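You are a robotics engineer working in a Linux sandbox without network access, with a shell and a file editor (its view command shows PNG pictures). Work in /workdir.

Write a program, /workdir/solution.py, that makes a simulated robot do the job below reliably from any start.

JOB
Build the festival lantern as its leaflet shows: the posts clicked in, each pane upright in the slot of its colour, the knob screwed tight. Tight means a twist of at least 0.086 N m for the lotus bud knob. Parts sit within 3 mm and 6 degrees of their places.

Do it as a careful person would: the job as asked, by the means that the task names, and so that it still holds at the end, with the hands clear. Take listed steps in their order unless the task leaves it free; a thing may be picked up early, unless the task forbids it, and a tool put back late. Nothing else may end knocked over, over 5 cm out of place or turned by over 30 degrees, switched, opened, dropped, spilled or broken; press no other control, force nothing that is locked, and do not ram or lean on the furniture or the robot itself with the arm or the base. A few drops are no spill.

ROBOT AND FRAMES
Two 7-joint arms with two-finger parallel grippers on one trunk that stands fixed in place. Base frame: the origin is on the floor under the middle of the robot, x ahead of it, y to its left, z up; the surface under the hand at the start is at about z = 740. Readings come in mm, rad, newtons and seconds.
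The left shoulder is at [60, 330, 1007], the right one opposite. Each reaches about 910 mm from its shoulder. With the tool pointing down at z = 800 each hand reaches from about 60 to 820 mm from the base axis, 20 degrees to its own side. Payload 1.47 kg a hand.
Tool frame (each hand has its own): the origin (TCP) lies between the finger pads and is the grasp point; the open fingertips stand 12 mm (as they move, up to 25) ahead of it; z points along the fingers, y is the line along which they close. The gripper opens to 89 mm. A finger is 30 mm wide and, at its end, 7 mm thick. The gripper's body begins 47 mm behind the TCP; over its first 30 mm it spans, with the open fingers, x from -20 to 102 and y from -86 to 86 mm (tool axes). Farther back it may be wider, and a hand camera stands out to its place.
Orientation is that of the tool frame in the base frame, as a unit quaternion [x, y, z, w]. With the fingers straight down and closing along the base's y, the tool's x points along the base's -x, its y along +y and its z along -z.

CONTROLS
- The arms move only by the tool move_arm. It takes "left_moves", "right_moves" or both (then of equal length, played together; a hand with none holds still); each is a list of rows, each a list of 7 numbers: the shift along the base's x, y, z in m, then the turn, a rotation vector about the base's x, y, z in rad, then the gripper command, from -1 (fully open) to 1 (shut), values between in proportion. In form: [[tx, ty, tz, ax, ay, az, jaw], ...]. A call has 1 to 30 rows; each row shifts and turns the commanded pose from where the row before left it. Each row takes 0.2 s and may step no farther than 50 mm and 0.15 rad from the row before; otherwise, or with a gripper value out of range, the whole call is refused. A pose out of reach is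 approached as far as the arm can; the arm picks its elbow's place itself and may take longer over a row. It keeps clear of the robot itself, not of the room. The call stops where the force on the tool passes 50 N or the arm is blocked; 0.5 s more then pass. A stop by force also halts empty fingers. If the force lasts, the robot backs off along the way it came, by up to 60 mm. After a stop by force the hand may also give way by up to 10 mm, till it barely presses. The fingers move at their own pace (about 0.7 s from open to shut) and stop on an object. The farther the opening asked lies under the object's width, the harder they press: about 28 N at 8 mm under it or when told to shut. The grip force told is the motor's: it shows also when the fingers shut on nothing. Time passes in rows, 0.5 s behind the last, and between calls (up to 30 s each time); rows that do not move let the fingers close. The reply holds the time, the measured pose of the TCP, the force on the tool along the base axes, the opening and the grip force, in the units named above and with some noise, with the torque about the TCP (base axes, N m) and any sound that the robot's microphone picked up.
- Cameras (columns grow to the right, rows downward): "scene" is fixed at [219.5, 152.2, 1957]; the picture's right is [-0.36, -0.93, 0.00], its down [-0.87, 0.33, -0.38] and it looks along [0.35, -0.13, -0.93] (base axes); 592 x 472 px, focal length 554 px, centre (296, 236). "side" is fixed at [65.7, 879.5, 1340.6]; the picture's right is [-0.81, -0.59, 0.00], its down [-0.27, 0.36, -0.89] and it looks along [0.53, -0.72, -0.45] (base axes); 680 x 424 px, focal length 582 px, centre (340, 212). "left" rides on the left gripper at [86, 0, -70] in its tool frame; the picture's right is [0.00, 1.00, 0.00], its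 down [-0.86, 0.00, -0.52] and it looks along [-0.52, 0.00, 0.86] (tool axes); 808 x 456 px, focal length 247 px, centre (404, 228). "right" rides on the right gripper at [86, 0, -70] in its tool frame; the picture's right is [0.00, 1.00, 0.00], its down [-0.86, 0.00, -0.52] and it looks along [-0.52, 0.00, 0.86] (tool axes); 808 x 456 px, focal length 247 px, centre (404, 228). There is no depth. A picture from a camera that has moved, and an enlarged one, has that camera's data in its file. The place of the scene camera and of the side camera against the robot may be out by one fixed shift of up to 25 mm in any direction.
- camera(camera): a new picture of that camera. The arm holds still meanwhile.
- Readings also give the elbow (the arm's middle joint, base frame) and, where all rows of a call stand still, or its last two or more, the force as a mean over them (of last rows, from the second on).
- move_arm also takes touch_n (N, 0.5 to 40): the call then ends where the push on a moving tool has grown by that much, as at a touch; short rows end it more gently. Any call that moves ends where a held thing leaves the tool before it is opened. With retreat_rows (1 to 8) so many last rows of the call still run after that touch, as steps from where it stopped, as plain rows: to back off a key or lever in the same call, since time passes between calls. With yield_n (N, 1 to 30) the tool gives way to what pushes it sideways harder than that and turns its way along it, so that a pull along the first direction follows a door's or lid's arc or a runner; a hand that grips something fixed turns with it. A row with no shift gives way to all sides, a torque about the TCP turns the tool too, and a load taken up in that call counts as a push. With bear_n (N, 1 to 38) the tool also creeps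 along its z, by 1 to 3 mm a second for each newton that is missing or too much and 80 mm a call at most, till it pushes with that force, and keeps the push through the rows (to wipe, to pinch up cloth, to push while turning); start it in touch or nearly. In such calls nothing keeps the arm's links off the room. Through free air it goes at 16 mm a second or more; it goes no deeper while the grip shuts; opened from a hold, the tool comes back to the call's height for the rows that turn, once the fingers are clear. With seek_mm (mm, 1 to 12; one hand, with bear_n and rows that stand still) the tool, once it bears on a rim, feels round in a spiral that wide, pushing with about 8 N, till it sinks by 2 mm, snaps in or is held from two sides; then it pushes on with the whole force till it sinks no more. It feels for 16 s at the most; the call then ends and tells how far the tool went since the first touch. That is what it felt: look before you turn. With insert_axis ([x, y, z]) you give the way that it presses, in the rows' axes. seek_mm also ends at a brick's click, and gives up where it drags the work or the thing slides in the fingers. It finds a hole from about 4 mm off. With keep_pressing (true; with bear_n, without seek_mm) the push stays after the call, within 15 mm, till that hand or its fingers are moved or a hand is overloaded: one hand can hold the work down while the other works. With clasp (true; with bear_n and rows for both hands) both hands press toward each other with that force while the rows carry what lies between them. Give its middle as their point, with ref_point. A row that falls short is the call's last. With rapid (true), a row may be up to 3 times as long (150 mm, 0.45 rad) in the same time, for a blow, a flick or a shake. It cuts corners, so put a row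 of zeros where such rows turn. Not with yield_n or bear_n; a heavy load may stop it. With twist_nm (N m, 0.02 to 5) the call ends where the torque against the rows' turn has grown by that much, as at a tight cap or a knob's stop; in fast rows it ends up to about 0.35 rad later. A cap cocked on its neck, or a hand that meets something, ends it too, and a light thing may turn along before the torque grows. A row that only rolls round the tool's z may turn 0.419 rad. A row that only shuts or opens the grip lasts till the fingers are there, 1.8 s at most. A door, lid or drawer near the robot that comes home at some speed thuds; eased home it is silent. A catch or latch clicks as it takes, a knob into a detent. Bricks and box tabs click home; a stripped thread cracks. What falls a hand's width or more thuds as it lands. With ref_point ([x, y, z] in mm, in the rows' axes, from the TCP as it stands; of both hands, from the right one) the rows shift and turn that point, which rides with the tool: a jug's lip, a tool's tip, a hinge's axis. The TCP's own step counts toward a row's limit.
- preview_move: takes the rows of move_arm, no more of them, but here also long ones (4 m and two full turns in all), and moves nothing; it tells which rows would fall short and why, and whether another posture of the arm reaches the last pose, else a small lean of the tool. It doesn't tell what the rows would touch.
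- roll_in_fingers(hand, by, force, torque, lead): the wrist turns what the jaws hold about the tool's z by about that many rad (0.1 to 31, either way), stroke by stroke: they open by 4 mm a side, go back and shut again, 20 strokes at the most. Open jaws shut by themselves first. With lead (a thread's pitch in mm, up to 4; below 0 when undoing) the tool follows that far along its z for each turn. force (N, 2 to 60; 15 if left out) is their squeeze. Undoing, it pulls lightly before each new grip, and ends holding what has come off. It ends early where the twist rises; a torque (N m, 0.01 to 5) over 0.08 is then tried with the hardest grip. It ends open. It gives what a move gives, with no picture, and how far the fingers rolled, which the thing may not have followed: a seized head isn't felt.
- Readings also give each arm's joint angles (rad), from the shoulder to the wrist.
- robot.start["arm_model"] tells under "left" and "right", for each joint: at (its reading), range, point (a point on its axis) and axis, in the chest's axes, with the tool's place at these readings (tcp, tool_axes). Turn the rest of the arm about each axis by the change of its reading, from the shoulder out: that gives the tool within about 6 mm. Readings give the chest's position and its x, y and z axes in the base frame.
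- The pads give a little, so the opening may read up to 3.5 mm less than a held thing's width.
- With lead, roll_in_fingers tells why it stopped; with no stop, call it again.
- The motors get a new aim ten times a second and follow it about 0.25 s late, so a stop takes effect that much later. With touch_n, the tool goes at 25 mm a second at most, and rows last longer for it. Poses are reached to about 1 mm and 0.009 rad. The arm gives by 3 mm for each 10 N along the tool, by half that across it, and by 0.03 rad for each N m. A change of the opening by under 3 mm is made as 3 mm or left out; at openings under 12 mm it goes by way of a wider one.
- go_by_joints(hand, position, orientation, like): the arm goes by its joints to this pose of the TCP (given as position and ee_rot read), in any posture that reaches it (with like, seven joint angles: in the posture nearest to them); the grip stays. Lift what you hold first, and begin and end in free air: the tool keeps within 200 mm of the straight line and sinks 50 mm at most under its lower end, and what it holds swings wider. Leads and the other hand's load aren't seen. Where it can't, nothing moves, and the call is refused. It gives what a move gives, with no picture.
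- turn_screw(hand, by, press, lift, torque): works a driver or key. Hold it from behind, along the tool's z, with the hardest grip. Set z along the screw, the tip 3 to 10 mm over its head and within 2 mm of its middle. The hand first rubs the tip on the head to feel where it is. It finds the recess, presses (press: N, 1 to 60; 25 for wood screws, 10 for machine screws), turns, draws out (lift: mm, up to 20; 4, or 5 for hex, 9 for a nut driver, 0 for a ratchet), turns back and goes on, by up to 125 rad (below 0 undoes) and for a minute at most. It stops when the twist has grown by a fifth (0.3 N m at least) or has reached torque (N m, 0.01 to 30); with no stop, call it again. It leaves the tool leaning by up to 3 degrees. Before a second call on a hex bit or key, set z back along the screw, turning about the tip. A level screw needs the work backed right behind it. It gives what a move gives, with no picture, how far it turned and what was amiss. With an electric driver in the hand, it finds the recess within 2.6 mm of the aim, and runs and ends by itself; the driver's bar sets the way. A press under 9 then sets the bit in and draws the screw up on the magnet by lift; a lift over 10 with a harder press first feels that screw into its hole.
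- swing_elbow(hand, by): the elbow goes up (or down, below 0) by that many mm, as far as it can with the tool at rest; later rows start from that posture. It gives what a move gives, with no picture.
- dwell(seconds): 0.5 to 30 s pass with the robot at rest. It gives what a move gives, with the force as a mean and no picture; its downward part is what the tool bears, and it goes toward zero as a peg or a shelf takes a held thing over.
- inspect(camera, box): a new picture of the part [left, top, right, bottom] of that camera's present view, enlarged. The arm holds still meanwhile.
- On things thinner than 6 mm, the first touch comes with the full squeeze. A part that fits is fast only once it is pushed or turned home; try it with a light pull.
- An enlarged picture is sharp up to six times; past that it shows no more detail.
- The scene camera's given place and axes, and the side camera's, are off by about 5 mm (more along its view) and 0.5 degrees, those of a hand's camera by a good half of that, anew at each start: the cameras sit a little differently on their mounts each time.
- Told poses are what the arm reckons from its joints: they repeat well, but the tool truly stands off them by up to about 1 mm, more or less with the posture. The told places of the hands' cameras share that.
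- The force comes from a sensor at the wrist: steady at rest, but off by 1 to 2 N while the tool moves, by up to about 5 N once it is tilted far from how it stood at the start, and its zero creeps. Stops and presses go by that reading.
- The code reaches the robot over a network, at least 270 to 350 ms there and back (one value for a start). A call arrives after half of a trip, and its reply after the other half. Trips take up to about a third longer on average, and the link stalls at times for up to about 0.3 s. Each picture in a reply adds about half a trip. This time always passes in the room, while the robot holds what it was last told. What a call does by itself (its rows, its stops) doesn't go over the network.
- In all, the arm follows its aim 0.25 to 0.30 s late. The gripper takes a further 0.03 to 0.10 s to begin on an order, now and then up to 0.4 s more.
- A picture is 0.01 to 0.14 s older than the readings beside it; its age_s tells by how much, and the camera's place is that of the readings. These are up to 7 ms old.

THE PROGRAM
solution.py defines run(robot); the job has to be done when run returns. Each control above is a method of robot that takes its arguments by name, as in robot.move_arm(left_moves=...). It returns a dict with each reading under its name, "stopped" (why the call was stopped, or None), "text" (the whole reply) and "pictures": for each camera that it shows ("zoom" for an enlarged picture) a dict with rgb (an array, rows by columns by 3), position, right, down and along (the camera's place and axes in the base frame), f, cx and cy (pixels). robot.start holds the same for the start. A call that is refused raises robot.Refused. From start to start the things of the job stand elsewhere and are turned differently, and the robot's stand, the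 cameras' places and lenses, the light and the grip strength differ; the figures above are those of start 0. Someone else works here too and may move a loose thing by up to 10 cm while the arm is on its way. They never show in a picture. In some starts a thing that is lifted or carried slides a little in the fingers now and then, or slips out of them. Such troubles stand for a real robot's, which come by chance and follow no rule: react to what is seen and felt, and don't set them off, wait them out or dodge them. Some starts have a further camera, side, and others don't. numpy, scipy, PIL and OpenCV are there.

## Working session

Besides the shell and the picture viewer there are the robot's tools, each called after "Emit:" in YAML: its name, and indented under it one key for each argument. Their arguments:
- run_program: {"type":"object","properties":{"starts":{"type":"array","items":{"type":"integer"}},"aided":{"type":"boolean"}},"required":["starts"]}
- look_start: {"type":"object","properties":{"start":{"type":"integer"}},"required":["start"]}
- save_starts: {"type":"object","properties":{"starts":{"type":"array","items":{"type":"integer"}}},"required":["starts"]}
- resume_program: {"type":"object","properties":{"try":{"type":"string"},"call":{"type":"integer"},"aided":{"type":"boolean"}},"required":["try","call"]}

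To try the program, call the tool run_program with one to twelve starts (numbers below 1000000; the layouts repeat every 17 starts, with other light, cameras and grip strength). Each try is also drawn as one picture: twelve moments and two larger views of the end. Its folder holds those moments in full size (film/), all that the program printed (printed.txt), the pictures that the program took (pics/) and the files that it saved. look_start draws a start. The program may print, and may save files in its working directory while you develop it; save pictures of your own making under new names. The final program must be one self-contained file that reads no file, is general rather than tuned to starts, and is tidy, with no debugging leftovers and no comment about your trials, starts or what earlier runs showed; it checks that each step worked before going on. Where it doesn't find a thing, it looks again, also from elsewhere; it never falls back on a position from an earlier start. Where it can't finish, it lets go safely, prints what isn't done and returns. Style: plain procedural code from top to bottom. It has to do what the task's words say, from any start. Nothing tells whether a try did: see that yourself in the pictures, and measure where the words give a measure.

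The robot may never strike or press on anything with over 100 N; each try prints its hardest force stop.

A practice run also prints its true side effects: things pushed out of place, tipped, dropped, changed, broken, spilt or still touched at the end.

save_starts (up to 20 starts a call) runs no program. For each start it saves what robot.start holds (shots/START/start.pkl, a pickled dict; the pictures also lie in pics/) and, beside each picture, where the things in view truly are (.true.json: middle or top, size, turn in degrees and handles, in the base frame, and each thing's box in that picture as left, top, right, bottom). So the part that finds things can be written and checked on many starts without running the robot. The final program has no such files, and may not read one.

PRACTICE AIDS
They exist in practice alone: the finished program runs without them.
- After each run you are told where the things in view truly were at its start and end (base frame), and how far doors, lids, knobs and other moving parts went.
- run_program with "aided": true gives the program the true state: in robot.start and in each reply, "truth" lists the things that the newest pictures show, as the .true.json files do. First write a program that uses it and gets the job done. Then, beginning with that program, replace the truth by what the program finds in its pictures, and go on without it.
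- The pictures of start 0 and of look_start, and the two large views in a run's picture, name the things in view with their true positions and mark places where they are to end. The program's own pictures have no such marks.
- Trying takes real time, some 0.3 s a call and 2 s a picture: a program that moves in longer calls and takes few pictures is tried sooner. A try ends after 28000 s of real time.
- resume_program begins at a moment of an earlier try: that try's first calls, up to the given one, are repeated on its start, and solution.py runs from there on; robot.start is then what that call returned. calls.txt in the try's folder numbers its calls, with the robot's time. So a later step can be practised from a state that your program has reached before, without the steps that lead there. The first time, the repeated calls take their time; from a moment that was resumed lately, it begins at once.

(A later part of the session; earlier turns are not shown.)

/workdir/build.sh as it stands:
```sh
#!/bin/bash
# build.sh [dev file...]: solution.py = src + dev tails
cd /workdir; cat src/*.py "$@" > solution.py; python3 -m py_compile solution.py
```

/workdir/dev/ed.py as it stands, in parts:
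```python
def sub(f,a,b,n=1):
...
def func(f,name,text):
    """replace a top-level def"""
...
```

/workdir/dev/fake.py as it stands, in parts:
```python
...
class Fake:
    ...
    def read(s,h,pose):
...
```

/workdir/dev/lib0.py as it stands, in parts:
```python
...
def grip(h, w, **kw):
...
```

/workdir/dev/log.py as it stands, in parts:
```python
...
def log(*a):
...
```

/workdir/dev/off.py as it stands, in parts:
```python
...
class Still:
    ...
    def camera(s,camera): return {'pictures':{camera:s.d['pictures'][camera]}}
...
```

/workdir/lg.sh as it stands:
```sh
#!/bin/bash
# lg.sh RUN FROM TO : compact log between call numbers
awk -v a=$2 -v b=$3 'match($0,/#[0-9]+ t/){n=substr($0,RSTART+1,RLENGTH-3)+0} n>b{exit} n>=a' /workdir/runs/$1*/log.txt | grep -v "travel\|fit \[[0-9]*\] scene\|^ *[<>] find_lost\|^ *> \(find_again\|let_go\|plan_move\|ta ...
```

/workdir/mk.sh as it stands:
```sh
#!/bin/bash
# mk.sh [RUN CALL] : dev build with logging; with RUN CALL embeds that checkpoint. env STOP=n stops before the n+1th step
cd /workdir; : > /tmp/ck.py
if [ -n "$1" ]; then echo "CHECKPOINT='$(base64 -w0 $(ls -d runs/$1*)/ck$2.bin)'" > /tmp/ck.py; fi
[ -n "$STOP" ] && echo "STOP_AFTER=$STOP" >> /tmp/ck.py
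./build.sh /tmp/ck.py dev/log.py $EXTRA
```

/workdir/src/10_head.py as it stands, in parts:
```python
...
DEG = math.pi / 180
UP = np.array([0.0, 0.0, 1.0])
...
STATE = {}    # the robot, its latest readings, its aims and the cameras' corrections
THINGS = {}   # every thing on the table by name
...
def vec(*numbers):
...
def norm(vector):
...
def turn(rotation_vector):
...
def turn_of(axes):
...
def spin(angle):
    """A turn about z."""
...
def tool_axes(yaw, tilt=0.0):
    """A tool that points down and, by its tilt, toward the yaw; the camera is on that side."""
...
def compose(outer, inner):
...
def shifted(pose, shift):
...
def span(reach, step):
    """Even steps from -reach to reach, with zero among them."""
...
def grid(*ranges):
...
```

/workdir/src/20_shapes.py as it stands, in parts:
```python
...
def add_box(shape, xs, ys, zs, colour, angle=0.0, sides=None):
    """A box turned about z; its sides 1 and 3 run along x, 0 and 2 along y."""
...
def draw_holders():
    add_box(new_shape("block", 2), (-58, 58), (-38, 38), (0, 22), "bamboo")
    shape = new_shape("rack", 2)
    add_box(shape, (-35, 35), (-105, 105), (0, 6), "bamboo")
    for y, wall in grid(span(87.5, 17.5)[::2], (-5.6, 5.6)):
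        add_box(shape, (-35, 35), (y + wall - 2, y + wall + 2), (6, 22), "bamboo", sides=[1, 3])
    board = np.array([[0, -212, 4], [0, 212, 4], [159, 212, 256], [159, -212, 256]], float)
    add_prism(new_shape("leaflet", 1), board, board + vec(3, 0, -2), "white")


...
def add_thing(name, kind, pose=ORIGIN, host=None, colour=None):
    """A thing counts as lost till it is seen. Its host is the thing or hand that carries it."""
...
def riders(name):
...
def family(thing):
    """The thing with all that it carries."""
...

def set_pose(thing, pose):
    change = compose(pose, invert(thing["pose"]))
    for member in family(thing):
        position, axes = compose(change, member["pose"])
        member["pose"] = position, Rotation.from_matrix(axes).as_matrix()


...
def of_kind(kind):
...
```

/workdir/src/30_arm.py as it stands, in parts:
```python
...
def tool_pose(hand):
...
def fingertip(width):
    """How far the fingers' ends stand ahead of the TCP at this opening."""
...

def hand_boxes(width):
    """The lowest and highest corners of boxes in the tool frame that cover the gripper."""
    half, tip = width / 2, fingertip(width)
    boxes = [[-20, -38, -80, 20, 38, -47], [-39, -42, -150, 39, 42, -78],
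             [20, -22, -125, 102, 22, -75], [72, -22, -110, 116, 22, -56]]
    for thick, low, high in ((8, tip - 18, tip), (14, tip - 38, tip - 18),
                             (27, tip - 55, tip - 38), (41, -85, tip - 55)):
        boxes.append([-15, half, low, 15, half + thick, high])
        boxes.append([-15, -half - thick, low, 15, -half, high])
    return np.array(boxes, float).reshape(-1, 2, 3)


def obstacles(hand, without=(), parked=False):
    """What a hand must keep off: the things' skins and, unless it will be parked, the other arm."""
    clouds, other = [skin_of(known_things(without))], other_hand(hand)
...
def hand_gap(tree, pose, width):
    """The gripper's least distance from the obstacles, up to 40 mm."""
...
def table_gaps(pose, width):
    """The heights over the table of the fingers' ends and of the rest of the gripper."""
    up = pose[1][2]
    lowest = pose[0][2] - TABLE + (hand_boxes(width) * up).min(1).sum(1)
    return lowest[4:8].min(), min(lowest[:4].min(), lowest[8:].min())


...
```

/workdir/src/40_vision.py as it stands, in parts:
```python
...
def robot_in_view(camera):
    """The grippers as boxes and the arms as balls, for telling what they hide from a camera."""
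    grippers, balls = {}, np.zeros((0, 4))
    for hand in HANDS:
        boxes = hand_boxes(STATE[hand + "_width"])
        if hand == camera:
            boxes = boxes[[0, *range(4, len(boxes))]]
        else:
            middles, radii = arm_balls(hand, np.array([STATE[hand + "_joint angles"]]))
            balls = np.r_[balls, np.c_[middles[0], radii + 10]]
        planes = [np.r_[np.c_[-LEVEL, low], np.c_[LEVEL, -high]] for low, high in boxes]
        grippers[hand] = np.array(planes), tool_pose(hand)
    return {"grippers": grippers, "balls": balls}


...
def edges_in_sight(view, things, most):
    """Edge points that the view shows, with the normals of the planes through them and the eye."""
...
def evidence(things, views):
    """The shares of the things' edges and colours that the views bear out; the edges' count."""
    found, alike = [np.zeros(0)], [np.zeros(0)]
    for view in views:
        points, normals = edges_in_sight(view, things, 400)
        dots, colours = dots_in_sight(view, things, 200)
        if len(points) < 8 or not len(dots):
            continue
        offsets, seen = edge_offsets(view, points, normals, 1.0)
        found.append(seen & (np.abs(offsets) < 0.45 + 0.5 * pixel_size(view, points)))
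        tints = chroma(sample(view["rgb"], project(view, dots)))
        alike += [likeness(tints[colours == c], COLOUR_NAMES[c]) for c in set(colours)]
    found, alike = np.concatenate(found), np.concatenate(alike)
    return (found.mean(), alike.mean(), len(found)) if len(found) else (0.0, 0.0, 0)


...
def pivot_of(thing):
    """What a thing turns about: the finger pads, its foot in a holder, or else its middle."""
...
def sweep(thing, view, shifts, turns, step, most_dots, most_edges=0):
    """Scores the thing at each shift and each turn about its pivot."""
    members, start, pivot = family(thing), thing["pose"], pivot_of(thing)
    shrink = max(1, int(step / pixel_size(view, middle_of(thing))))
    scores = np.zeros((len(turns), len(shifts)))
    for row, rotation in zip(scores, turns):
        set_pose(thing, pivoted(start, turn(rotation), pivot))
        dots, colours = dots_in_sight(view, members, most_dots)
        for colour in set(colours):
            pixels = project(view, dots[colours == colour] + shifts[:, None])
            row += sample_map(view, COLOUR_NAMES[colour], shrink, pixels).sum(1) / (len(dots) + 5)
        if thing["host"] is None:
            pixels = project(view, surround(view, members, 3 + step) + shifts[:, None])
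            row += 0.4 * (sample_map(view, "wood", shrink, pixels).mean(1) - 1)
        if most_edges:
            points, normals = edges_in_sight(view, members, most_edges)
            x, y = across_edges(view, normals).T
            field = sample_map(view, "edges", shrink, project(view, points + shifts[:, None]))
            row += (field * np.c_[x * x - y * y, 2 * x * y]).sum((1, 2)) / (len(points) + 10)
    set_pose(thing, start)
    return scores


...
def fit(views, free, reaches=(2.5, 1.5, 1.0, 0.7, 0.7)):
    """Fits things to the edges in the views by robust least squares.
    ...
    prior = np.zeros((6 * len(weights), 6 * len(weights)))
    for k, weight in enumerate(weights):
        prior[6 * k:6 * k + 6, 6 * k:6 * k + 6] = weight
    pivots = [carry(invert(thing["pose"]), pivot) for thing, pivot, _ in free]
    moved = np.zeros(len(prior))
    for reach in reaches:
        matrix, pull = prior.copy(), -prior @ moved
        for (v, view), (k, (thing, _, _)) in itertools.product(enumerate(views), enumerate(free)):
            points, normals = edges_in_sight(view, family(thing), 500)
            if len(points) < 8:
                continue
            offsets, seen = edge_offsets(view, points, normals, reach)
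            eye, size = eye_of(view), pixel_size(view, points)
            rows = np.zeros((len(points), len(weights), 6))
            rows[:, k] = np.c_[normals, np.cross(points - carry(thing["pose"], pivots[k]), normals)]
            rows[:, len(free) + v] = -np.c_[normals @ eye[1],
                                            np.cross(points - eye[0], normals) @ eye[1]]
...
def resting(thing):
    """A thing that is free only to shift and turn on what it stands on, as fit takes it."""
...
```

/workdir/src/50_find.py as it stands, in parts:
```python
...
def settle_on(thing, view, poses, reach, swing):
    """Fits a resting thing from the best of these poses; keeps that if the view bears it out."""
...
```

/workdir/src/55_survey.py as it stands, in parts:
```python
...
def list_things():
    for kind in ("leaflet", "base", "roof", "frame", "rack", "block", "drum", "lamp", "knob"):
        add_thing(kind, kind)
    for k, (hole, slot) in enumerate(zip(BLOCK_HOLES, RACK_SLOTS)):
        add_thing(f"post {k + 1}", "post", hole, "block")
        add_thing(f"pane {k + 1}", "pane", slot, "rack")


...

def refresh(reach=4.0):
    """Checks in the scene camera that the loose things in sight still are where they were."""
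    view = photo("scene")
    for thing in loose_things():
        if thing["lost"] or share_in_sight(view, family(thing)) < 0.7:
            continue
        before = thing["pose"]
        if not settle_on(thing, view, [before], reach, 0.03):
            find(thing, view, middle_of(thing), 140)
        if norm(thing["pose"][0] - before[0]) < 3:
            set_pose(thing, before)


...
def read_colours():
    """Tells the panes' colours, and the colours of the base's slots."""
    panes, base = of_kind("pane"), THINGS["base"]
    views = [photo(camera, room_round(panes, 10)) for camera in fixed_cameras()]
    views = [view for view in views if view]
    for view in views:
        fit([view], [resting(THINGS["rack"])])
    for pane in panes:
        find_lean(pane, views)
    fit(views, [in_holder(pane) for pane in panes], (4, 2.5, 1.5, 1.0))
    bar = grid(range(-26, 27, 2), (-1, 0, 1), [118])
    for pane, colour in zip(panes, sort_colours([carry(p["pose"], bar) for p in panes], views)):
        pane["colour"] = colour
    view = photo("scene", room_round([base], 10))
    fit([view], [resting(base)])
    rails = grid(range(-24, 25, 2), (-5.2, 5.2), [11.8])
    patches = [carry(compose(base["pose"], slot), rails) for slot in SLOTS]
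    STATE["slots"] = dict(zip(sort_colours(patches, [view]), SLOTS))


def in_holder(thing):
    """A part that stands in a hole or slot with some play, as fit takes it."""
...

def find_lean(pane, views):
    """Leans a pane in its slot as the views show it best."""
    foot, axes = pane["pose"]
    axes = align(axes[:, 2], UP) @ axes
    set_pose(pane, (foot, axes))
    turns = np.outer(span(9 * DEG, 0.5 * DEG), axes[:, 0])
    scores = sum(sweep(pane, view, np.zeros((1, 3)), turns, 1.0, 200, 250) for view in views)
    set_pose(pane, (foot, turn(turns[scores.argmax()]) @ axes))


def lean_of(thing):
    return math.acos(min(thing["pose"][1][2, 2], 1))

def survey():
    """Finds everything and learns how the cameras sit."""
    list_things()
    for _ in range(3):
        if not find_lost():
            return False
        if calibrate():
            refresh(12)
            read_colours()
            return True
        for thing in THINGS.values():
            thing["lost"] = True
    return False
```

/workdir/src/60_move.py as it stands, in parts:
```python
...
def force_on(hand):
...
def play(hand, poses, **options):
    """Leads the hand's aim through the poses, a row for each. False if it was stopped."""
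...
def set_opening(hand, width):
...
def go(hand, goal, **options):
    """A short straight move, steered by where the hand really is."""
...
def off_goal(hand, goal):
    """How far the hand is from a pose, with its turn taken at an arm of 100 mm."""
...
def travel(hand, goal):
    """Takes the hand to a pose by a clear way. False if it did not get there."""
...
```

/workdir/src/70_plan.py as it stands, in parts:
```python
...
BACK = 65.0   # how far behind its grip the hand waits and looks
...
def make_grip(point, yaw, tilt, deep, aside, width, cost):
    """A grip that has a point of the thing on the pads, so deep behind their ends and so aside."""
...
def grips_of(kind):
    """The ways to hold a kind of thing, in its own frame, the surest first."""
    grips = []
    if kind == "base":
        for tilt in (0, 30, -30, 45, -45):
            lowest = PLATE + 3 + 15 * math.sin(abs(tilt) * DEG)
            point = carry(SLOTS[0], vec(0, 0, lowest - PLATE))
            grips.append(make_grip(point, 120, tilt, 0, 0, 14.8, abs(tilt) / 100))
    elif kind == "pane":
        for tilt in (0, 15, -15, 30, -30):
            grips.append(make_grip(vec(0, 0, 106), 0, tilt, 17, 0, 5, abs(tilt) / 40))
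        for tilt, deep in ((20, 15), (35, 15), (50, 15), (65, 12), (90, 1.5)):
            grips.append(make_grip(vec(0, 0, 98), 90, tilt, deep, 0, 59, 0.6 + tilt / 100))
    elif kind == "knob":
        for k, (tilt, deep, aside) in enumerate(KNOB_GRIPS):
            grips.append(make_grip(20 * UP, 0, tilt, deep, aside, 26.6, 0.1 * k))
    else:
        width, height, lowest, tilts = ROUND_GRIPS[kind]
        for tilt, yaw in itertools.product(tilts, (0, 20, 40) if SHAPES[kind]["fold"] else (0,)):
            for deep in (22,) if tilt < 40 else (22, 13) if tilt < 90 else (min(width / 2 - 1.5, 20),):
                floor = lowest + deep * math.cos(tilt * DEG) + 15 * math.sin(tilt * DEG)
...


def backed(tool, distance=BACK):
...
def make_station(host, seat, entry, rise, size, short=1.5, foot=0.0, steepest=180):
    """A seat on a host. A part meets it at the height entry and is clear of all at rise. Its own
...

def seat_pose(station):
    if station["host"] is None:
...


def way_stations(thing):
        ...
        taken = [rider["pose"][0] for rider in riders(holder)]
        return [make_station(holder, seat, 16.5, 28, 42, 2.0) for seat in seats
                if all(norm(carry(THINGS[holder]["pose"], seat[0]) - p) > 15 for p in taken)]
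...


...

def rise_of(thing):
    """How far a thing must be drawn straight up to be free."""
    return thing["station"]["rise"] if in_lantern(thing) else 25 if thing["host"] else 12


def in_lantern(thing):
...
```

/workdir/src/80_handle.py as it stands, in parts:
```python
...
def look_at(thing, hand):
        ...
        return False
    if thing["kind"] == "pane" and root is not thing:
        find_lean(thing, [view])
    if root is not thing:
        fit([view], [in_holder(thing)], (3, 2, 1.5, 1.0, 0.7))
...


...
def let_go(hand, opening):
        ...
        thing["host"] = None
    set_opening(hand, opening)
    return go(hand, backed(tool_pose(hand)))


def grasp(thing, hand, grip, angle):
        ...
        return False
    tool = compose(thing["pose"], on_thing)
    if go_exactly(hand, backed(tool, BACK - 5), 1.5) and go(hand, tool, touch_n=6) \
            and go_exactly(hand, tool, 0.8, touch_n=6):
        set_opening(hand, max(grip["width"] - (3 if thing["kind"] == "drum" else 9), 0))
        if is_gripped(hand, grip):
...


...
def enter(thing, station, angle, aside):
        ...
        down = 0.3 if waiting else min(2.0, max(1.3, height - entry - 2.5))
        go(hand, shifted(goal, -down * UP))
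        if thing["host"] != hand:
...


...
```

```bash
cd /workdir && cat > /tmp/e.py <<'E'
exec(open('/workdir/dev/ed.py').read())
func('30','hand_boxes','''
def hand_boxes(width):
    """The lowest and highest corners of boxes in the tool frame that cover the gripper: four for
    the fingers' ends, four for their links, then the palm, the body and the camera."""
    half, tip, boxes = width / 2, fingertip(width), []
    for thick, low, high in ((8, tip - 18, tip), (14, tip - 38, tip - 18),
                             (27, tip - 55, tip - 38), (53 - 0.12 * width, -80, tip - 55)):
        boxes.append([-15, half, low, 15, half + thick, high])
        boxes.append([-15, -half - thick, low, 15, -half, high])
    boxes += [[-22, -38, -80, 22, 38, -47], [-33, -42, -150, 33, 42, -77],
              [-58, -22, -122, -30, 22, -79], [20, -9, -135, 85, 9, -88],
              [76, -17, -102, 112, 17, -61]]
    return np.array(boxes, float).reshape(-1, 2, 3)
''')
sub('30','return lowest[4:8].min(), min(lowest[:4].min(), lowest[8:].min())','return lowest[:4].min(), lowest[4:].min()')
sub('40','boxes = boxes[[0, *range(4, len(boxes))]]','boxes = boxes[:9]')
sub('20','''    for y, wall in grid(span(87.5, 17.5)[::2], (-5.6, 5.6)):
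        add_box(shape, (-35, 35), (y + wall - 2, y + wall + 2), (6, 22), "bamboo", sides=[1, 3])''','''    for y in grid(span(87.5, 17.5)[::2], (-5.6, 5.6)).sum(1):
        add_box(shape, (-35, 35), (y - 2.2, y + 2.2), (6, 22), "bamboo", sides=[1, 3])''')
sub('20','''def set_pose(''','''def firm_family(thing):
    """The same without the panes that it carries, for they may tip at any time."""
    return [member for member in family(thing) if member is thing or member["kind"] != "pane"]


def set_pose(''')
sub('40','''    members, start, pivot = family(thing), thing["pose"], pivot_of(thing)
''','''    start, pivot = thing["pose"], pivot_of(thing)
    members = family(thing) if step > 1.2 else firm_family(thing)
''')
sub('40','edges_in_sight(view, family(thing), 500)','edges_in_sight(view, firm_family(thing), 500)')
sub('55','''    for view in views:
        fit([view], [resting(THINGS["rack"])])
    for pane in panes:
        find_lean(pane, views)
    fit(views, [in_holder(pane) for pane in panes], (4, 2.5, 1.5, 1.0))
''','''    settle_on(rack, views[0], [rack["pose"]], 8, 0.03)
    for pane in panes:
        find_lean(pane, views[:1])
    fit(views, [in_holder(pane) for pane in panes], (4, 2.5, 1.5, 1.0))
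''')
sub('55','''panes, base = of_kind("pane"), THINGS["base"]''','''panes, rack, base = of_kind("pane"), THINGS["rack"], THINGS["base"]''')
func('55','find_lean','''
def find_lean(pane, views):
    """Sets a pane's foot on the middle line of its slot and leans it as the views show it best."""
    foot, axes = seat_pose(pane["station"])
    along = np.clip((pane["pose"][0] - foot) @ axes[:, 0], -9, 9)
    foot, axes = foot + along * axes[:, 0], axes @ spin(0 if axes[:, 0] @ pane["pose"][1][:, 0] > 0
                                                        else math.pi)
    set_pose(pane, (foot, axes))
    turns = np.outer(span(8 * DEG, 0.5 * DEG), axes[:, 0])
    scores = sum(sweep(pane, view, np.zeros((1, 3)), turns, 1.0, 200, 250) for view in views)
    set_pose(pane, (foot, turn(turns[scores.argmax()]) @ axes))
''')
sub('55','''        add_thing(f"post {k + 1}", "post", hole, "block")
        add_thing(f"pane {k + 1}", "pane", slot, "rack")
''','''        add_thing(f"post {k + 1}", "post", hole, "block")["station"] = holder_station("block", hole)
        add_thing(f"pane {k + 1}", "pane", slot, "rack")["station"] = holder_station("rack", slot)
''')
sub('70','''def seat_pose(''','''def holder_station(holder, seat):
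    return make_station(holder, seat, 16.5, 28, 42 if holder == "rack" else 20, 2.0)


def seat_pose(''')
sub('70','make_station(holder, seat, 16.5, 28, 42, 2.0) for seat in seats','holder_station(holder, seat) for seat in seats')
func('70','in_lantern','')
func('70','rise_of','''
def rise_of(thing):
    """How far a thing must be drawn straight up to be free."""
    return thing["station"]["rise"] if thing["host"] else 12
''')
sub('55','''        if norm(thing["pose"][0] - before[0]) < 3:''','''        if norm(thing["pose"][0] - before[0]) < reach:''')
sub('55','''            refresh(12)
''','''            refresh(12, 0)
''')
sub('55','def refresh(reach=4.0):','def refresh(reach=5.0, least=5.0):')
sub('55','before[0]) < reach:','before[0]) < least:')
sub('80','''    if thing["kind"] == "pane" and root is not thing:
        find_lean(thing, [view])
''','''    for pane in riders(root["name"]) if thing["kind"] == "pane" else []:
        if pane["kind"] == "pane" and norm(pane["pose"][0] - thing["pose"][0]) < 45:
            find_lean(pane, [view])
''')
sub('80','''    set_opening(hand, opening)
    return go(hand, backed(tool_pose(hand)))''','''    if STATE[hand + "_width"] < 8:
        set_opening(hand, 12.3)   # a pane that starts to tip falls back from the fingers
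    set_opening(hand, opening)
    return go(hand, backed(tool_pose(hand)))''')
sub('80','''    tool = compose(thing["pose"], on_thing)
    if go_exactly''','''    tool = compose(thing["pose"], on_thing)
    if hand_gap(obstacles(hand, family(thing)), tool, grip["opening"]) < 0.7:
        return False
    if go_exactly''')
sub('70','''            grips.append(make_grip(vec(0, 0, 106), 0, tilt, 17, 0, 5, abs(tilt) / 40))
''','''            grips.append(make_grip(vec(0, 0, 106), 0, tilt, 17, 0, 5, abs(tilt) / 40))
        grips.append(dict(make_grip(vec(0, 0, 109), 0, 0, 8, 0, 5, 0.9), opening=12.3))
''')
E
python3 /tmp/e.py; cat > dev/x1.py <<'E'
def build():
    survey(); h='right'
    STATE['opening'][h]=5
    travel(h,(vec(520,90,960),tool_axes(-0.33)))
    def mv(d,still=0):
        a=shifted(STATE['aim'][h],vec(*d)); play(h,[a]*(1+still)); p=tool_pose(h)
        e=p[0]-a[0]; r=turn_of(p[1]@a[1].T); f=e+np.cross(r,-112*UP)
        return f'{e[0]:.1f},{e[1]:.1f},{e[2]:.1f}/{f[0]:.1f},{f[1]:.1f}'
    for name,ms in (('zero',[(0,0,0)]*3),('down',[(0,0,-1.3)]*10),('x',[(.5,0,0)]*5+[(-.5,0,0)]*5),('y',[(0,.5,0)]*5+[(0,-.5,0)]*5),('updown',[(0,0,8),(0,0,-8)]*4),('xd',[(.5,0,-1.3)]*3+[(-.5,0,-1.3)]*3+[(0,.5,-1.3)]*3+[(0,-.5,-1.3)]*3)):
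        print(name,' '.join(mv(m) for m in ms))
    print('still',' '.join(mv(m,5) for m in [(0,0,8),(0,0,-8)]*3))
E
EXTRA=dev/x1.py ./mk.sh 009 39
```

```text
(no output)
```

Emit:
resume_program:
  try: "009_start6"
  call: 39

```text
start 6: the program ran to its end; ended at 167 s after 61 calls; force stops 0; side effects: none; picture: runs/011_start6/film.png
truly, at the start (base frame, mm): lantern base middle [589.0, 57.0, 756.0], turned -78.0 degrees; lantern lamp middle [566.0, 324.0, 790.0], turned 18.0 degrees; shadow drum middle [776.0, -39.0, 768.0], turned 29.0 degrees; carp pane middle [600.0, -161.0, 805.0], turned -75.0 degrees; star pane middle [702.0, -134.0, 805.0], turned -75.0 degrees; lotus pane middle [532.0, -178.0, 805.0], turned -75.0 degrees; moon pane middle [634.0, -152.0, 805.0], turned -75.0 degrees; hare pane middle [566.0, -170.0, 805.0], turned -75.0 degrees; drum pane middle [668.0, -143.0, 805.0], turned -75.0 degrees; top frame middle [606.0, 500.0, 772.0], turned 131.0 degrees; lantern roof middle [717.0, -413.0, 762.0], turned -78.0 degrees; lantern post middle [637.0, 274.0, 813.0], turned -72.0 degrees; lantern post middle [675.0, 286.0, 813.0], turned -72.0 degrees; lantern post middle [713.0, 299.0, 813.0], turned -72.0 degrees; lantern post middle [649.0, 236.0, 813.0], turned -72.0 degrees; lantern post middle [687.0, 248.0, 813.0], turned -72.0 degrees
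truly, at the end (base frame, mm): lantern base middle [589.0, 57.0, 756.0], turned -78.0 degrees; lantern lamp middle [566.0, 324.0, 790.0], turned 18.0 degrees; shadow drum middle [776.0, -39.0, 768.0], turned 29.0 degrees; carp pane middle [600.0, -161.0, 805.0], turned -75.0 degrees; star pane middle [702.0, -134.0, 805.0], turned -75.0 degrees; lotus pane middle [532.0, -178.0, 805.0], turned -75.0 degrees; moon pane middle [634.0, -152.0, 805.0], turned -75.0 degrees; hare pane middle [566.0, -170.0, 805.0], turned -75.0 degrees; drum pane middle [668.0, -143.0, 805.0], turned -75.0 degrees; top frame middle [606.0, 500.0, 772.0], turned 131.0 degrees; lantern roof middle [717.0, -413.0, 762.0], turned -78.0 degrees; lantern post middle [637.0, 274.0, 813.0], turned -72.0 degrees; lantern post middle [675.0, 286.0, 813.0], turned -72.0 degrees; lantern post middle [713.0, 299.0, 813.0], turned -72.0 degrees; lantern post middle [649.0, 236.0, 813.0], turned -72.0 degrees; lantern post middle [687.0, 248.0, 813.0], turned -72.0 degrees
zero -0.4,1.6,0.5/-1.1,1.5 -0.3,1.6,0.5/-1.0,1.7 -0.3,1.6,0.5/-1.0,1.7
down -0.5,1.5,0.8/-1.2,1.6 -0.1,1.2,0.5/-0.8,1.3 -0.4,1.2,0.4/-1.1,1.3 -0.5,1.5,0.8/-1.2,1.6 -0.3,0.9,-0.1/-1.0,0.8 -0.2,0.9,0.1/-0.9,0.8 -0.2,1.2,0.7/-0.9,1.3 -0.3,1.2,0.7/-1.0,1.1 -0.3,1.3,0.1/-1.0,1.2 -0.1,1.1,0.5/-0.8,1.2
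x -0.5,1.0,0.6/-1.2,1.1 0.0,1.1,0.3/-0.7,1.0 -0.6,1.3,0.4/-1.3,1.4 0.0,1.0,0.4/-0.7,0.9 -0.5,1.1,0.3/-1.2,1.2 0.0,1.2,0.3/-0.7,1.3 -0.4,1.3,0.6/-1.1,1.4 0.1,1.3,0.5/-0.6,1.4 -0.6,1.0,0.6/-1.3,1.1 -0.1,1.0,0.5/-0.8,1.1
y -0.2,1.6,0.2/-0.9,1.5 -0.2,1.1,0.3/-0.9,1.2 -0.2,1.5,0.2/-0.9,1.4 -0.2,1.0,0.3/-0.9,1.1 -0.2,1.7,0.5/-0.9,1.6 -0.2,2.2,0.5/-0.9,2.3 -0.4,1.5,0.5/-1.1,1.6 -0.4,2.0,0.5/-1.1,2.1 -0.1,1.5,0.5/-0.8,1.6 -0.1,2.1,0.4/-0.8,2.2
updown -0.4,1.5,0.2/-1.1,1.6 -0.8,1.6,0.4/-1.5,1.5 -0.7,1.6,1.0/-1.4,1.7 -0.6,1.2,-0.0/-1.3,1.1 0.1,1.4,0.9/-0.6,1.5 -0.9,1.4,0.6/-1.6,1.5 -0.3,1.3,-0.1/-1.0,1.2 -0.1,1.5,0.4/-0.8,1.6
xd -0.9,1.5,0.5/-1.6,1.6 -0.3,1.6,0.8/-1.0,1.5 -0.7,1.5,0.4/-1.4,1.4 -0.2,1.5,0.8/-0.9,1.4 -0.9,1.7,0.5/-1.6,1.8 -0.1,1.4,0.6/-0.8,1.3 -0.1,1.7,1.0/-0.8,1.6 -0.1,1.2,-0.1/-0.8,1.1 -0.3,1.0,0.1/-1.0,1.1 -0.1,1.1,0.5/-0.8,1.2 -0.1,1.8,1.0/-0.8,1.7 -0.3,1.3,0.2/-1.0,1.4
still -0.4,1.5,0.6/-1.1,1.4 -0.2,1.2,0.2/-0.9,1.3 -0.5,1.3,0.3/-1.2,1.2 -0.4,1.0,0.5/-1.1,1.1 -0.5,1.2,0.4/-1.2,1.3 -0.6,1.1,0.5/-1.3,1.2
The lantern is built.
cpu 1s calls 100 time 167
```

```bash
cd /workdir && cat > /tmp/e.py <<'E'
exec(open('/workdir/dev/ed.py').read())
func('60','go_exactly','''
def eased(hand, goal):
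    """A goal drawn a little toward the hand: the joints stick, so full corrections overshoot."""
    error = goal[0] - tool_pose(hand)[0]
    return shifted(goal, -np.clip(0.6 * error, -0.35, 0.35))


def go_exactly(hand, goal, within=0.8, **options):
    for _ in range(3):
        if off_goal(hand, goal) > within and not go(hand, eased(hand, goal), **options):
            return False
    return off_goal(hand, goal) < 3
''')
sub('80','go(hand, shifted(goal, -down * UP))','go(hand, shifted(eased(hand, goal), -down * UP))')
sub('80','''    if go_exactly(hand, backed(tool, BACK - 5), 1.5) and go(hand, tool, touch_n=6) \\
            and go_exactly(hand, tool, 0.8, touch_n=6):''','''    free = force_on(hand)
    if go_exactly(hand, backed(tool, BACK - 5), 1.5) and go(hand, tool, touch_n=5) \\
            and go_exactly(hand, tool, touch_n=5) and norm(force_on(hand) - free) < 4:''')
E
python3 /tmp/e.py
./mk.sh
```

```text
(no output)
```

Emit:
run_program:
  starts: [6]

```text
start 6: the program ran to its end; ended at 3353 s after 2398 calls; force stops 2, the hardest at 52 N; side effects: none; picture: runs/012_start6/film.png
truly, at the start (base frame, mm): lantern base middle [589.0, 57.0, 756.0], turned -78.0 degrees; lantern lamp middle [566.0, 324.0, 790.0], turned 18.0 degrees; shadow drum middle [776.0, -39.0, 768.0], turned 29.0 degrees; carp pane middle [600.0, -161.0, 805.0], turned -75.0 degrees; star pane middle [702.0, -134.0, 805.0], turned -75.0 degrees; lotus pane middle [532.0, -178.0, 805.0], turned -75.0 degrees; moon pane middle [634.0, -152.0, 805.0], turned -75.0 degrees; hare pane middle [566.0, -170.0, 805.0], turned -75.0 degrees; drum pane middle [668.0, -143.0, 805.0], turned -75.0 degrees; top frame middle [606.0, 500.0, 772.0],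 turned 131.0 degrees; lantern roof middle [717.0, -413.0, 762.0], turned -78.0 degrees; lantern post middle [637.0, 274.0, 813.0], turned -72.0 degrees; lantern post middle [675.0, 286.0, 813.0], turned -72.0 degrees; lantern post middle [713.0, 299.0, 813.0], turned -72.0 degrees; lantern post middle [649.0, 236.0, 813.0], turned -72.0 degrees; lantern post middle [687.0, 248.0, 813.0], turned -72.0 degrees
truly, at the end (base frame, mm): lantern base middle [489.0, 25.0, 756.0], turned -86.0 degrees; lantern lamp middle [489.0, 25.0, 808.0], turned -21.0 degrees; shadow drum middle [490.0, 25.0, 822.0], turned 0.0 degrees; carp pane middle [413.0, 20.0, 817.0], turned -86.0 degrees; star pane middle [456.0, -43.0, 817.0], turned -26.0 degrees; lotus pane middle [531.0, -37.0, 817.0], turned -146.0 degrees; moon pane middle [564.0, 32.0, 817.0], turned -86.0 degrees; hare pane middle [516.0, 82.0, 817.0], turned 154.0 degrees; drum pane middle [447.0, 88.0, 817.0], turned -146.0 degrees; top frame middle [489.0, 26.0, 914.0], turned 94.0 degrees; lantern roof middle [721.0, -412.0, 762.0], turned -18.0 degrees; lantern post middle [561.0, -9.0, 826.0], turned -95.0 degrees; lantern post middle [555.0, 70.0, 826.0], turned -71.0 degrees; lantern post middle [483.0, 105.0, 826.0], turned -72.0 degrees; lantern post middle [495.0, -54.0, 826.0], turned -100.0 degrees; lantern post middle [423.0, -20.0, 826.0], turned -115.0 degrees
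survey ok #2-42 77s; stand_knob FAILED #42-43 0s;  lamp ok #43-73 48s;  drum ok #73-107 51s; slide_base ok #107-122 32s;  post 2 ok #122-162 61s;  post 1 ok #162-199 52s;  post 4 ok #199-239 55s;  post 3 ok #239-277 54s;  post 6 ok #277-320 64s;  post 5 ok #320-360 65s;  pane 2 ok #360-398 64s; straighten pane 2 ok #398-398 0s;  pane 4 ok #398-434 66s; straighten pane 4 ok #434-449 28s;  pane 1 ok #449-486 66s; straighten pane 1 ok #486-486 0s;  pane 6 ok #486-958 608s; straighten pane 6 ok #958-983 36s;  pane 3 ok #983-1022 69s; straighten pane 3 ok #1022-1022 0s;  pane 5 ok #1022-1058 63s; straighten pane 5 ok #1058-1073 21s; straighten pane 1 ok #1073-1073 0s; straighten pane 2 ok #1073-1073 0s; straighten pane 3 ok #1073-1073 0s; straighten pane 4 ok #1073-1073 0s; straighten pane 5 ok #1073-1073 0s; straighten pane 6 ok #1073-1073 0s;  frame ok #1073-1111 58s;  roof FAILED #1111-2398 1710s; Not done: the roof and what follows.
cpu 263s calls 2398 time 3353
```

```bash
cd /workdir; grep -n "force on the tool passed\|passes 50\|blocked\|overload" runs/012_start6/log.txt | cut -c1-260 | head; grep "stopped in" runs/012_start6/log.txt | grep -v "changed by" | cut -c1-250; W=135 ./lg.sh 012 1112 1165 | grep -v "^[<>] \(enter\|watch\)"
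```

```text
2348:    #1176 t1725  r1  [491.2  16.1 980.1] F [ 1.6 -1.1  1.6] w 33.3 16.5 stopped in row 1 (right hand): the force on the tool passed its limit at 52 N (the readings are from after the stop); the commanded pose is now the measured one stops so far: 1, the h
2364:    #1192 t1743  r1  [489.9  15.7 980. ] F [ 0.8 -0.9  1.8] w 33.3 16.5 stopped in row 1 (right hand): the force on the tool passed its limit at 50 N (the readings are from after the stop); the commanded pose is now the measured one stops so far: 2, the h
    #1176 t1725  r1  [491.2  16.1 980.1] F [ 1.6 -1.1  1.6] w 33.3 16.5 stopped in row 1 (right hand): the force on the tool passed its limit at 52 N (the readings are from after the stop); the commanded pose is now the measured one stops so far: 1, 
    #1192 t1743  r1  [489.9  15.7 980. ] F [ 0.8 -0.9  1.8] w 33.3 16.5 stopped in row 1 (right hand): the force on the tool passed its limit at 50 N (the readings are from after the stop); the commanded pose is now the measured one stops so far: 2, 
#1113 t1651 l20 [329.9 568.8 1069.8] F [0. -0.4 0.7] w 50.5 0.1 
#1114 t1654 r12 [716. -414.6 859.1] F [0.9 -0.7 -0.9] w 54.1 0.0 
#1115 t1655 r1 [717. -413.1 859.3] F [1.1 0.1 -0.9] w 54.1 0.1 
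fit [421] right roof [716.8 -414. 740.9] yaw 42.0 z [-0. -0.] moved [0.5 0.1 0.9] 0.3deg ev 0.94 0.83 400
< look_at True 
#1117 t1657 r1 [717.2 -414.3 856. ] F [1. 0. -0.8] w 54.1 0.1 
#1118 t1660 r2 T5 [716.5 -413.6 795.2] F [1.2 -0.1 -1. ] w 54.1 0.0 
#1119 t1662 r1 [716.5 -413.5 795.4] F [1.2 -0.2 -0.4] w 34.6 22.3 
< grasp True 
#1120 t1664 r1 T15 [716.5 -413.1 807.2] F [1.4 -0.1 -1.4] w 34.6 22.1 
< take True 
> put roof @frame 1.05
#1121 t1670 r22 [486.9 25.4 1011.2] F [1.2 0. -1.3] w 34.6 22.0 
#1122 t1671 r1 [488.6 26.2 1012.3] F [1.5 -0.1 -1.3] w 34.6 22.3 
#1123 t1673 l8 [320.3 298.2 1018.9] F [0.3 -0.3 0.7] w 88.8 0.1 
fit [422, 423, 424] right roof [488.9 26.2 957.7] yaw 94.3 z [0. 0.1] moved [-0.1 -0.4 0.1] 0.1deg ev 0.93 0.76 1200
fit [422, 423, 424] right base [493.8 19.9 740.1] yaw -26.9 z [-0. 0.] moved [-0.9 -2.6 0.1] 0.3deg ev 0.50 0.60 256
< look_at_joint True 
> insert roof @frame 2.09 [left]
#1127 t1676 r1 [492.8 20.8 1012.1] F [1.3 0.2 -1.2] w 34.6 21.8 
#1128 t1679 r1 T5 [493.7 19.7 981.6] F [1.5 -0.3 1.2] w 34.3 22.0 
fit [425, 426, 427] right roof [494.1 20. 927.2] yaw 92.9 z [0.1 -0.4] moved [-0.3 -0. 0. ] 0.7deg ev 0.91 0.75 1200
fit [425, 426, 427] right base [492.8 18. 740. ] yaw -26.9 z [0. 0.] moved [-1. -1.9 0. ] 0.1deg ev 0.55 0.64 256
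< look_at_joint True 
#1132 t1682 r1 [493. 19.3 981. ] F [1.5 0.5 4.5] w 33.3 16.7 
#1133 t1683 r1 T5 [492.7 18.8 980.9] F [2.8 2. 5.4] w 33.3 16.9 
fit [428, 429, 430] right roof [493.2 18.9 926.3] yaw 91.5 z [0.4 -0. ] moved [-0. -0.1 -0.2] 1.5deg ev 0.45 0.72 1200
fit [428, 429, 430] right base [492.1 18.3 740.1] yaw -26.4 z [0. 0.] moved [-0.7 0.3 0.1] 0.5deg ev 0.66 0.65 251
fit [431, 432, 433] right roof [494.9 19.9 926.2] yaw 91.9 z [0.1 -0.3] moved [0.1 -0.1 0.6] 1.0deg ev 0.47 0.73 1200
fit [431, 432, 433] right base [492.7 18.2 740.2] yaw -26.3 z [0. 0.] moved [0.6 -0.1 0.1] 0.1deg ev 0.63 0.65 251
< look_at_joint True (2s)
#1137 t1688 r1 [492.1 18. 980.7] F [4.3 2.8 8.4] w 33.3 16.5 
#1138 t1689 r1 T5 [490.3 17.1 980.5] F [4. 1.6 8.6] w 33.3 16.3 
fit [434, 435, 436] right roof [492.8 17.8 926. ] yaw 92.4 z [-0.5 -0.1] moved [-0. -0.2 0.1] 1.4deg ev 0.53 0.71 1200
fit [434, 435, 436] right base [492.2 18.7 740.1] yaw -26.2 z [-0. -0.] moved [-0.6 0.5 0.1] 0.1deg ev 0.67 0.64 251
fit [437, 438, 439] right roof [493.9 18.6 926.4] yaw 92.3 z [-1.7 -1. ] moved [-0.3 -0.3 0.3] 1.4deg ev 0.56 0.71 1200
fit [437, 438, 439] right base [492.1 18.3 740.2] yaw -26.2 z [-0. -0.] moved [-0.1 -0.4 0.1] 0.0deg ev 0.67 0.64 251
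< look_at_joint True (2s)
#1142 t1694 r1 [490.7 17.2 980.3] F [3.4 1.5 11.7] w 33.3 16.7 
#1143 t1695 r1 T5 [490.4 17.4 980.3] F [3.4 0.3 12.1] w 33.3 16.5 
fit [440, 441, 442] right roof [492.2 17.8 926.1] yaw 92.7 z [-0.3 -0.2] moved [-0.4 -0.2 0. ] 1.4deg ev 0.64 0.71 1200
fit [440, 441, 442] right base [491.5 18.3 740.1] yaw -26.3 z [0. -0.] moved [-0.6 -0. 0.1] 0.1deg ev 0.67 0.65 251
fit [443, 444, 445] right roof [491.8 17.5 926.3] yaw 92.6 z [-1.3 -1. ] moved [0.4 0.4 1. ] 1.7deg ev 0.61 0.73 1200
fit [443, 444, 445] right base [491.9 17.6 740.2] yaw -26.4 z [-0. -0.] moved [0.5 -0.7 0. ] 0.1deg ev 0.65 0.65 250
< look_at_joint True (2s)
#1147 t1700 r1 [490.9 18.5 980.4] F [1.6 -3.1 15.9] w 33.3 16.2 
#1148 t1701 r1 T5 [491.4 18.7 980.3] F [-0.2 -3.6 17.6] w 33.3 16.7 
fit [446, 447, 448] right roof [491.5 18. 926.4] yaw 92.7 z [0.9 0.4] moved [0.1 0.4 0.1] 1.4deg ev 0.73 0.71 1200
fit [446, 447, 448] right base [491.5 18.1 740.1] yaw -26.3 z [-0. -0.] moved [-0.4 0.5 0.1] 0.1deg ev 0.67 0.64 251
< look_at_joint True 
#1152 t1704 r1 [491. 18.8 980.2] F [1.5 -3. 20.5] w 33.3 16.3 
#1153 t1705 r1 T5 [490.7 18.8 980.2] F [2.7 -1.2 22.3] w 33.3 16.3 
fit [449, 450, 451] right roof [492.1 19. 926.6] yaw 92.9 z [-0.1 -0.1] moved [0.1 0.2 0.3] 0.7deg ev 0.77 0.73 1200
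fit [449, 450, 451] right base [491.7 18.3 739.9] yaw -26.4 z [0. -0.] moved [0.1 0.2 -0.1] 0.0deg ev 0.67 0.64 251
< look_at_joint True 
#1157 t1708 r1 [490.6 18.9 980.2] F [2.7 -0.8 24.7] w 33.3 16.0 
#1158 t1709 r1 [490.5 18.9 980.1] F [2.5 -0.4 27.7] w 33.3 16.3 
#1159 t1710 r1 T5 [490.4 18.7 980.1] F [2.5 0.4 28.7] w 33.3 16.8 
fit [452, 453, 454] right roof [491.3 18.9 926.8] yaw 92.7 z [-0.1 -0.6] moved [-0.7 -0.4 0.3] 1.0deg ev 0.88 0.75 1200
fit [452, 453, 454] right base [491.1 17.6 740. ] yaw -26.4 z [-0. -0.] moved [-0.5 -0.7 0. ] 0.1deg ev 0.69 0.66 251
< look_at_joint True 
#1163 t1713 r1 [490.5 19. 980.2] F [0.7 -0.2 32.6] w 33.3 16.6 
#1164 t1714 r1 T5 [490.4 18.8 980.2] F [2. 0.7 35.4] w 33.3 16.3 
fit [455, 456, 457] right roof [491.5 18.7 927.2] yaw 93.5 z [-0.3 -0.3] moved [0.2 0.2 0.3] 0.4deg ev 0.91 0.74 1200
fit [455, 456, 457] right base [491.2 16.4 740. ] yaw -26.3 z [0. -0.] moved [0.1 -1.2 0. ] 0.1deg ev 0.60 0.66 251
< look_at_joint True 
```

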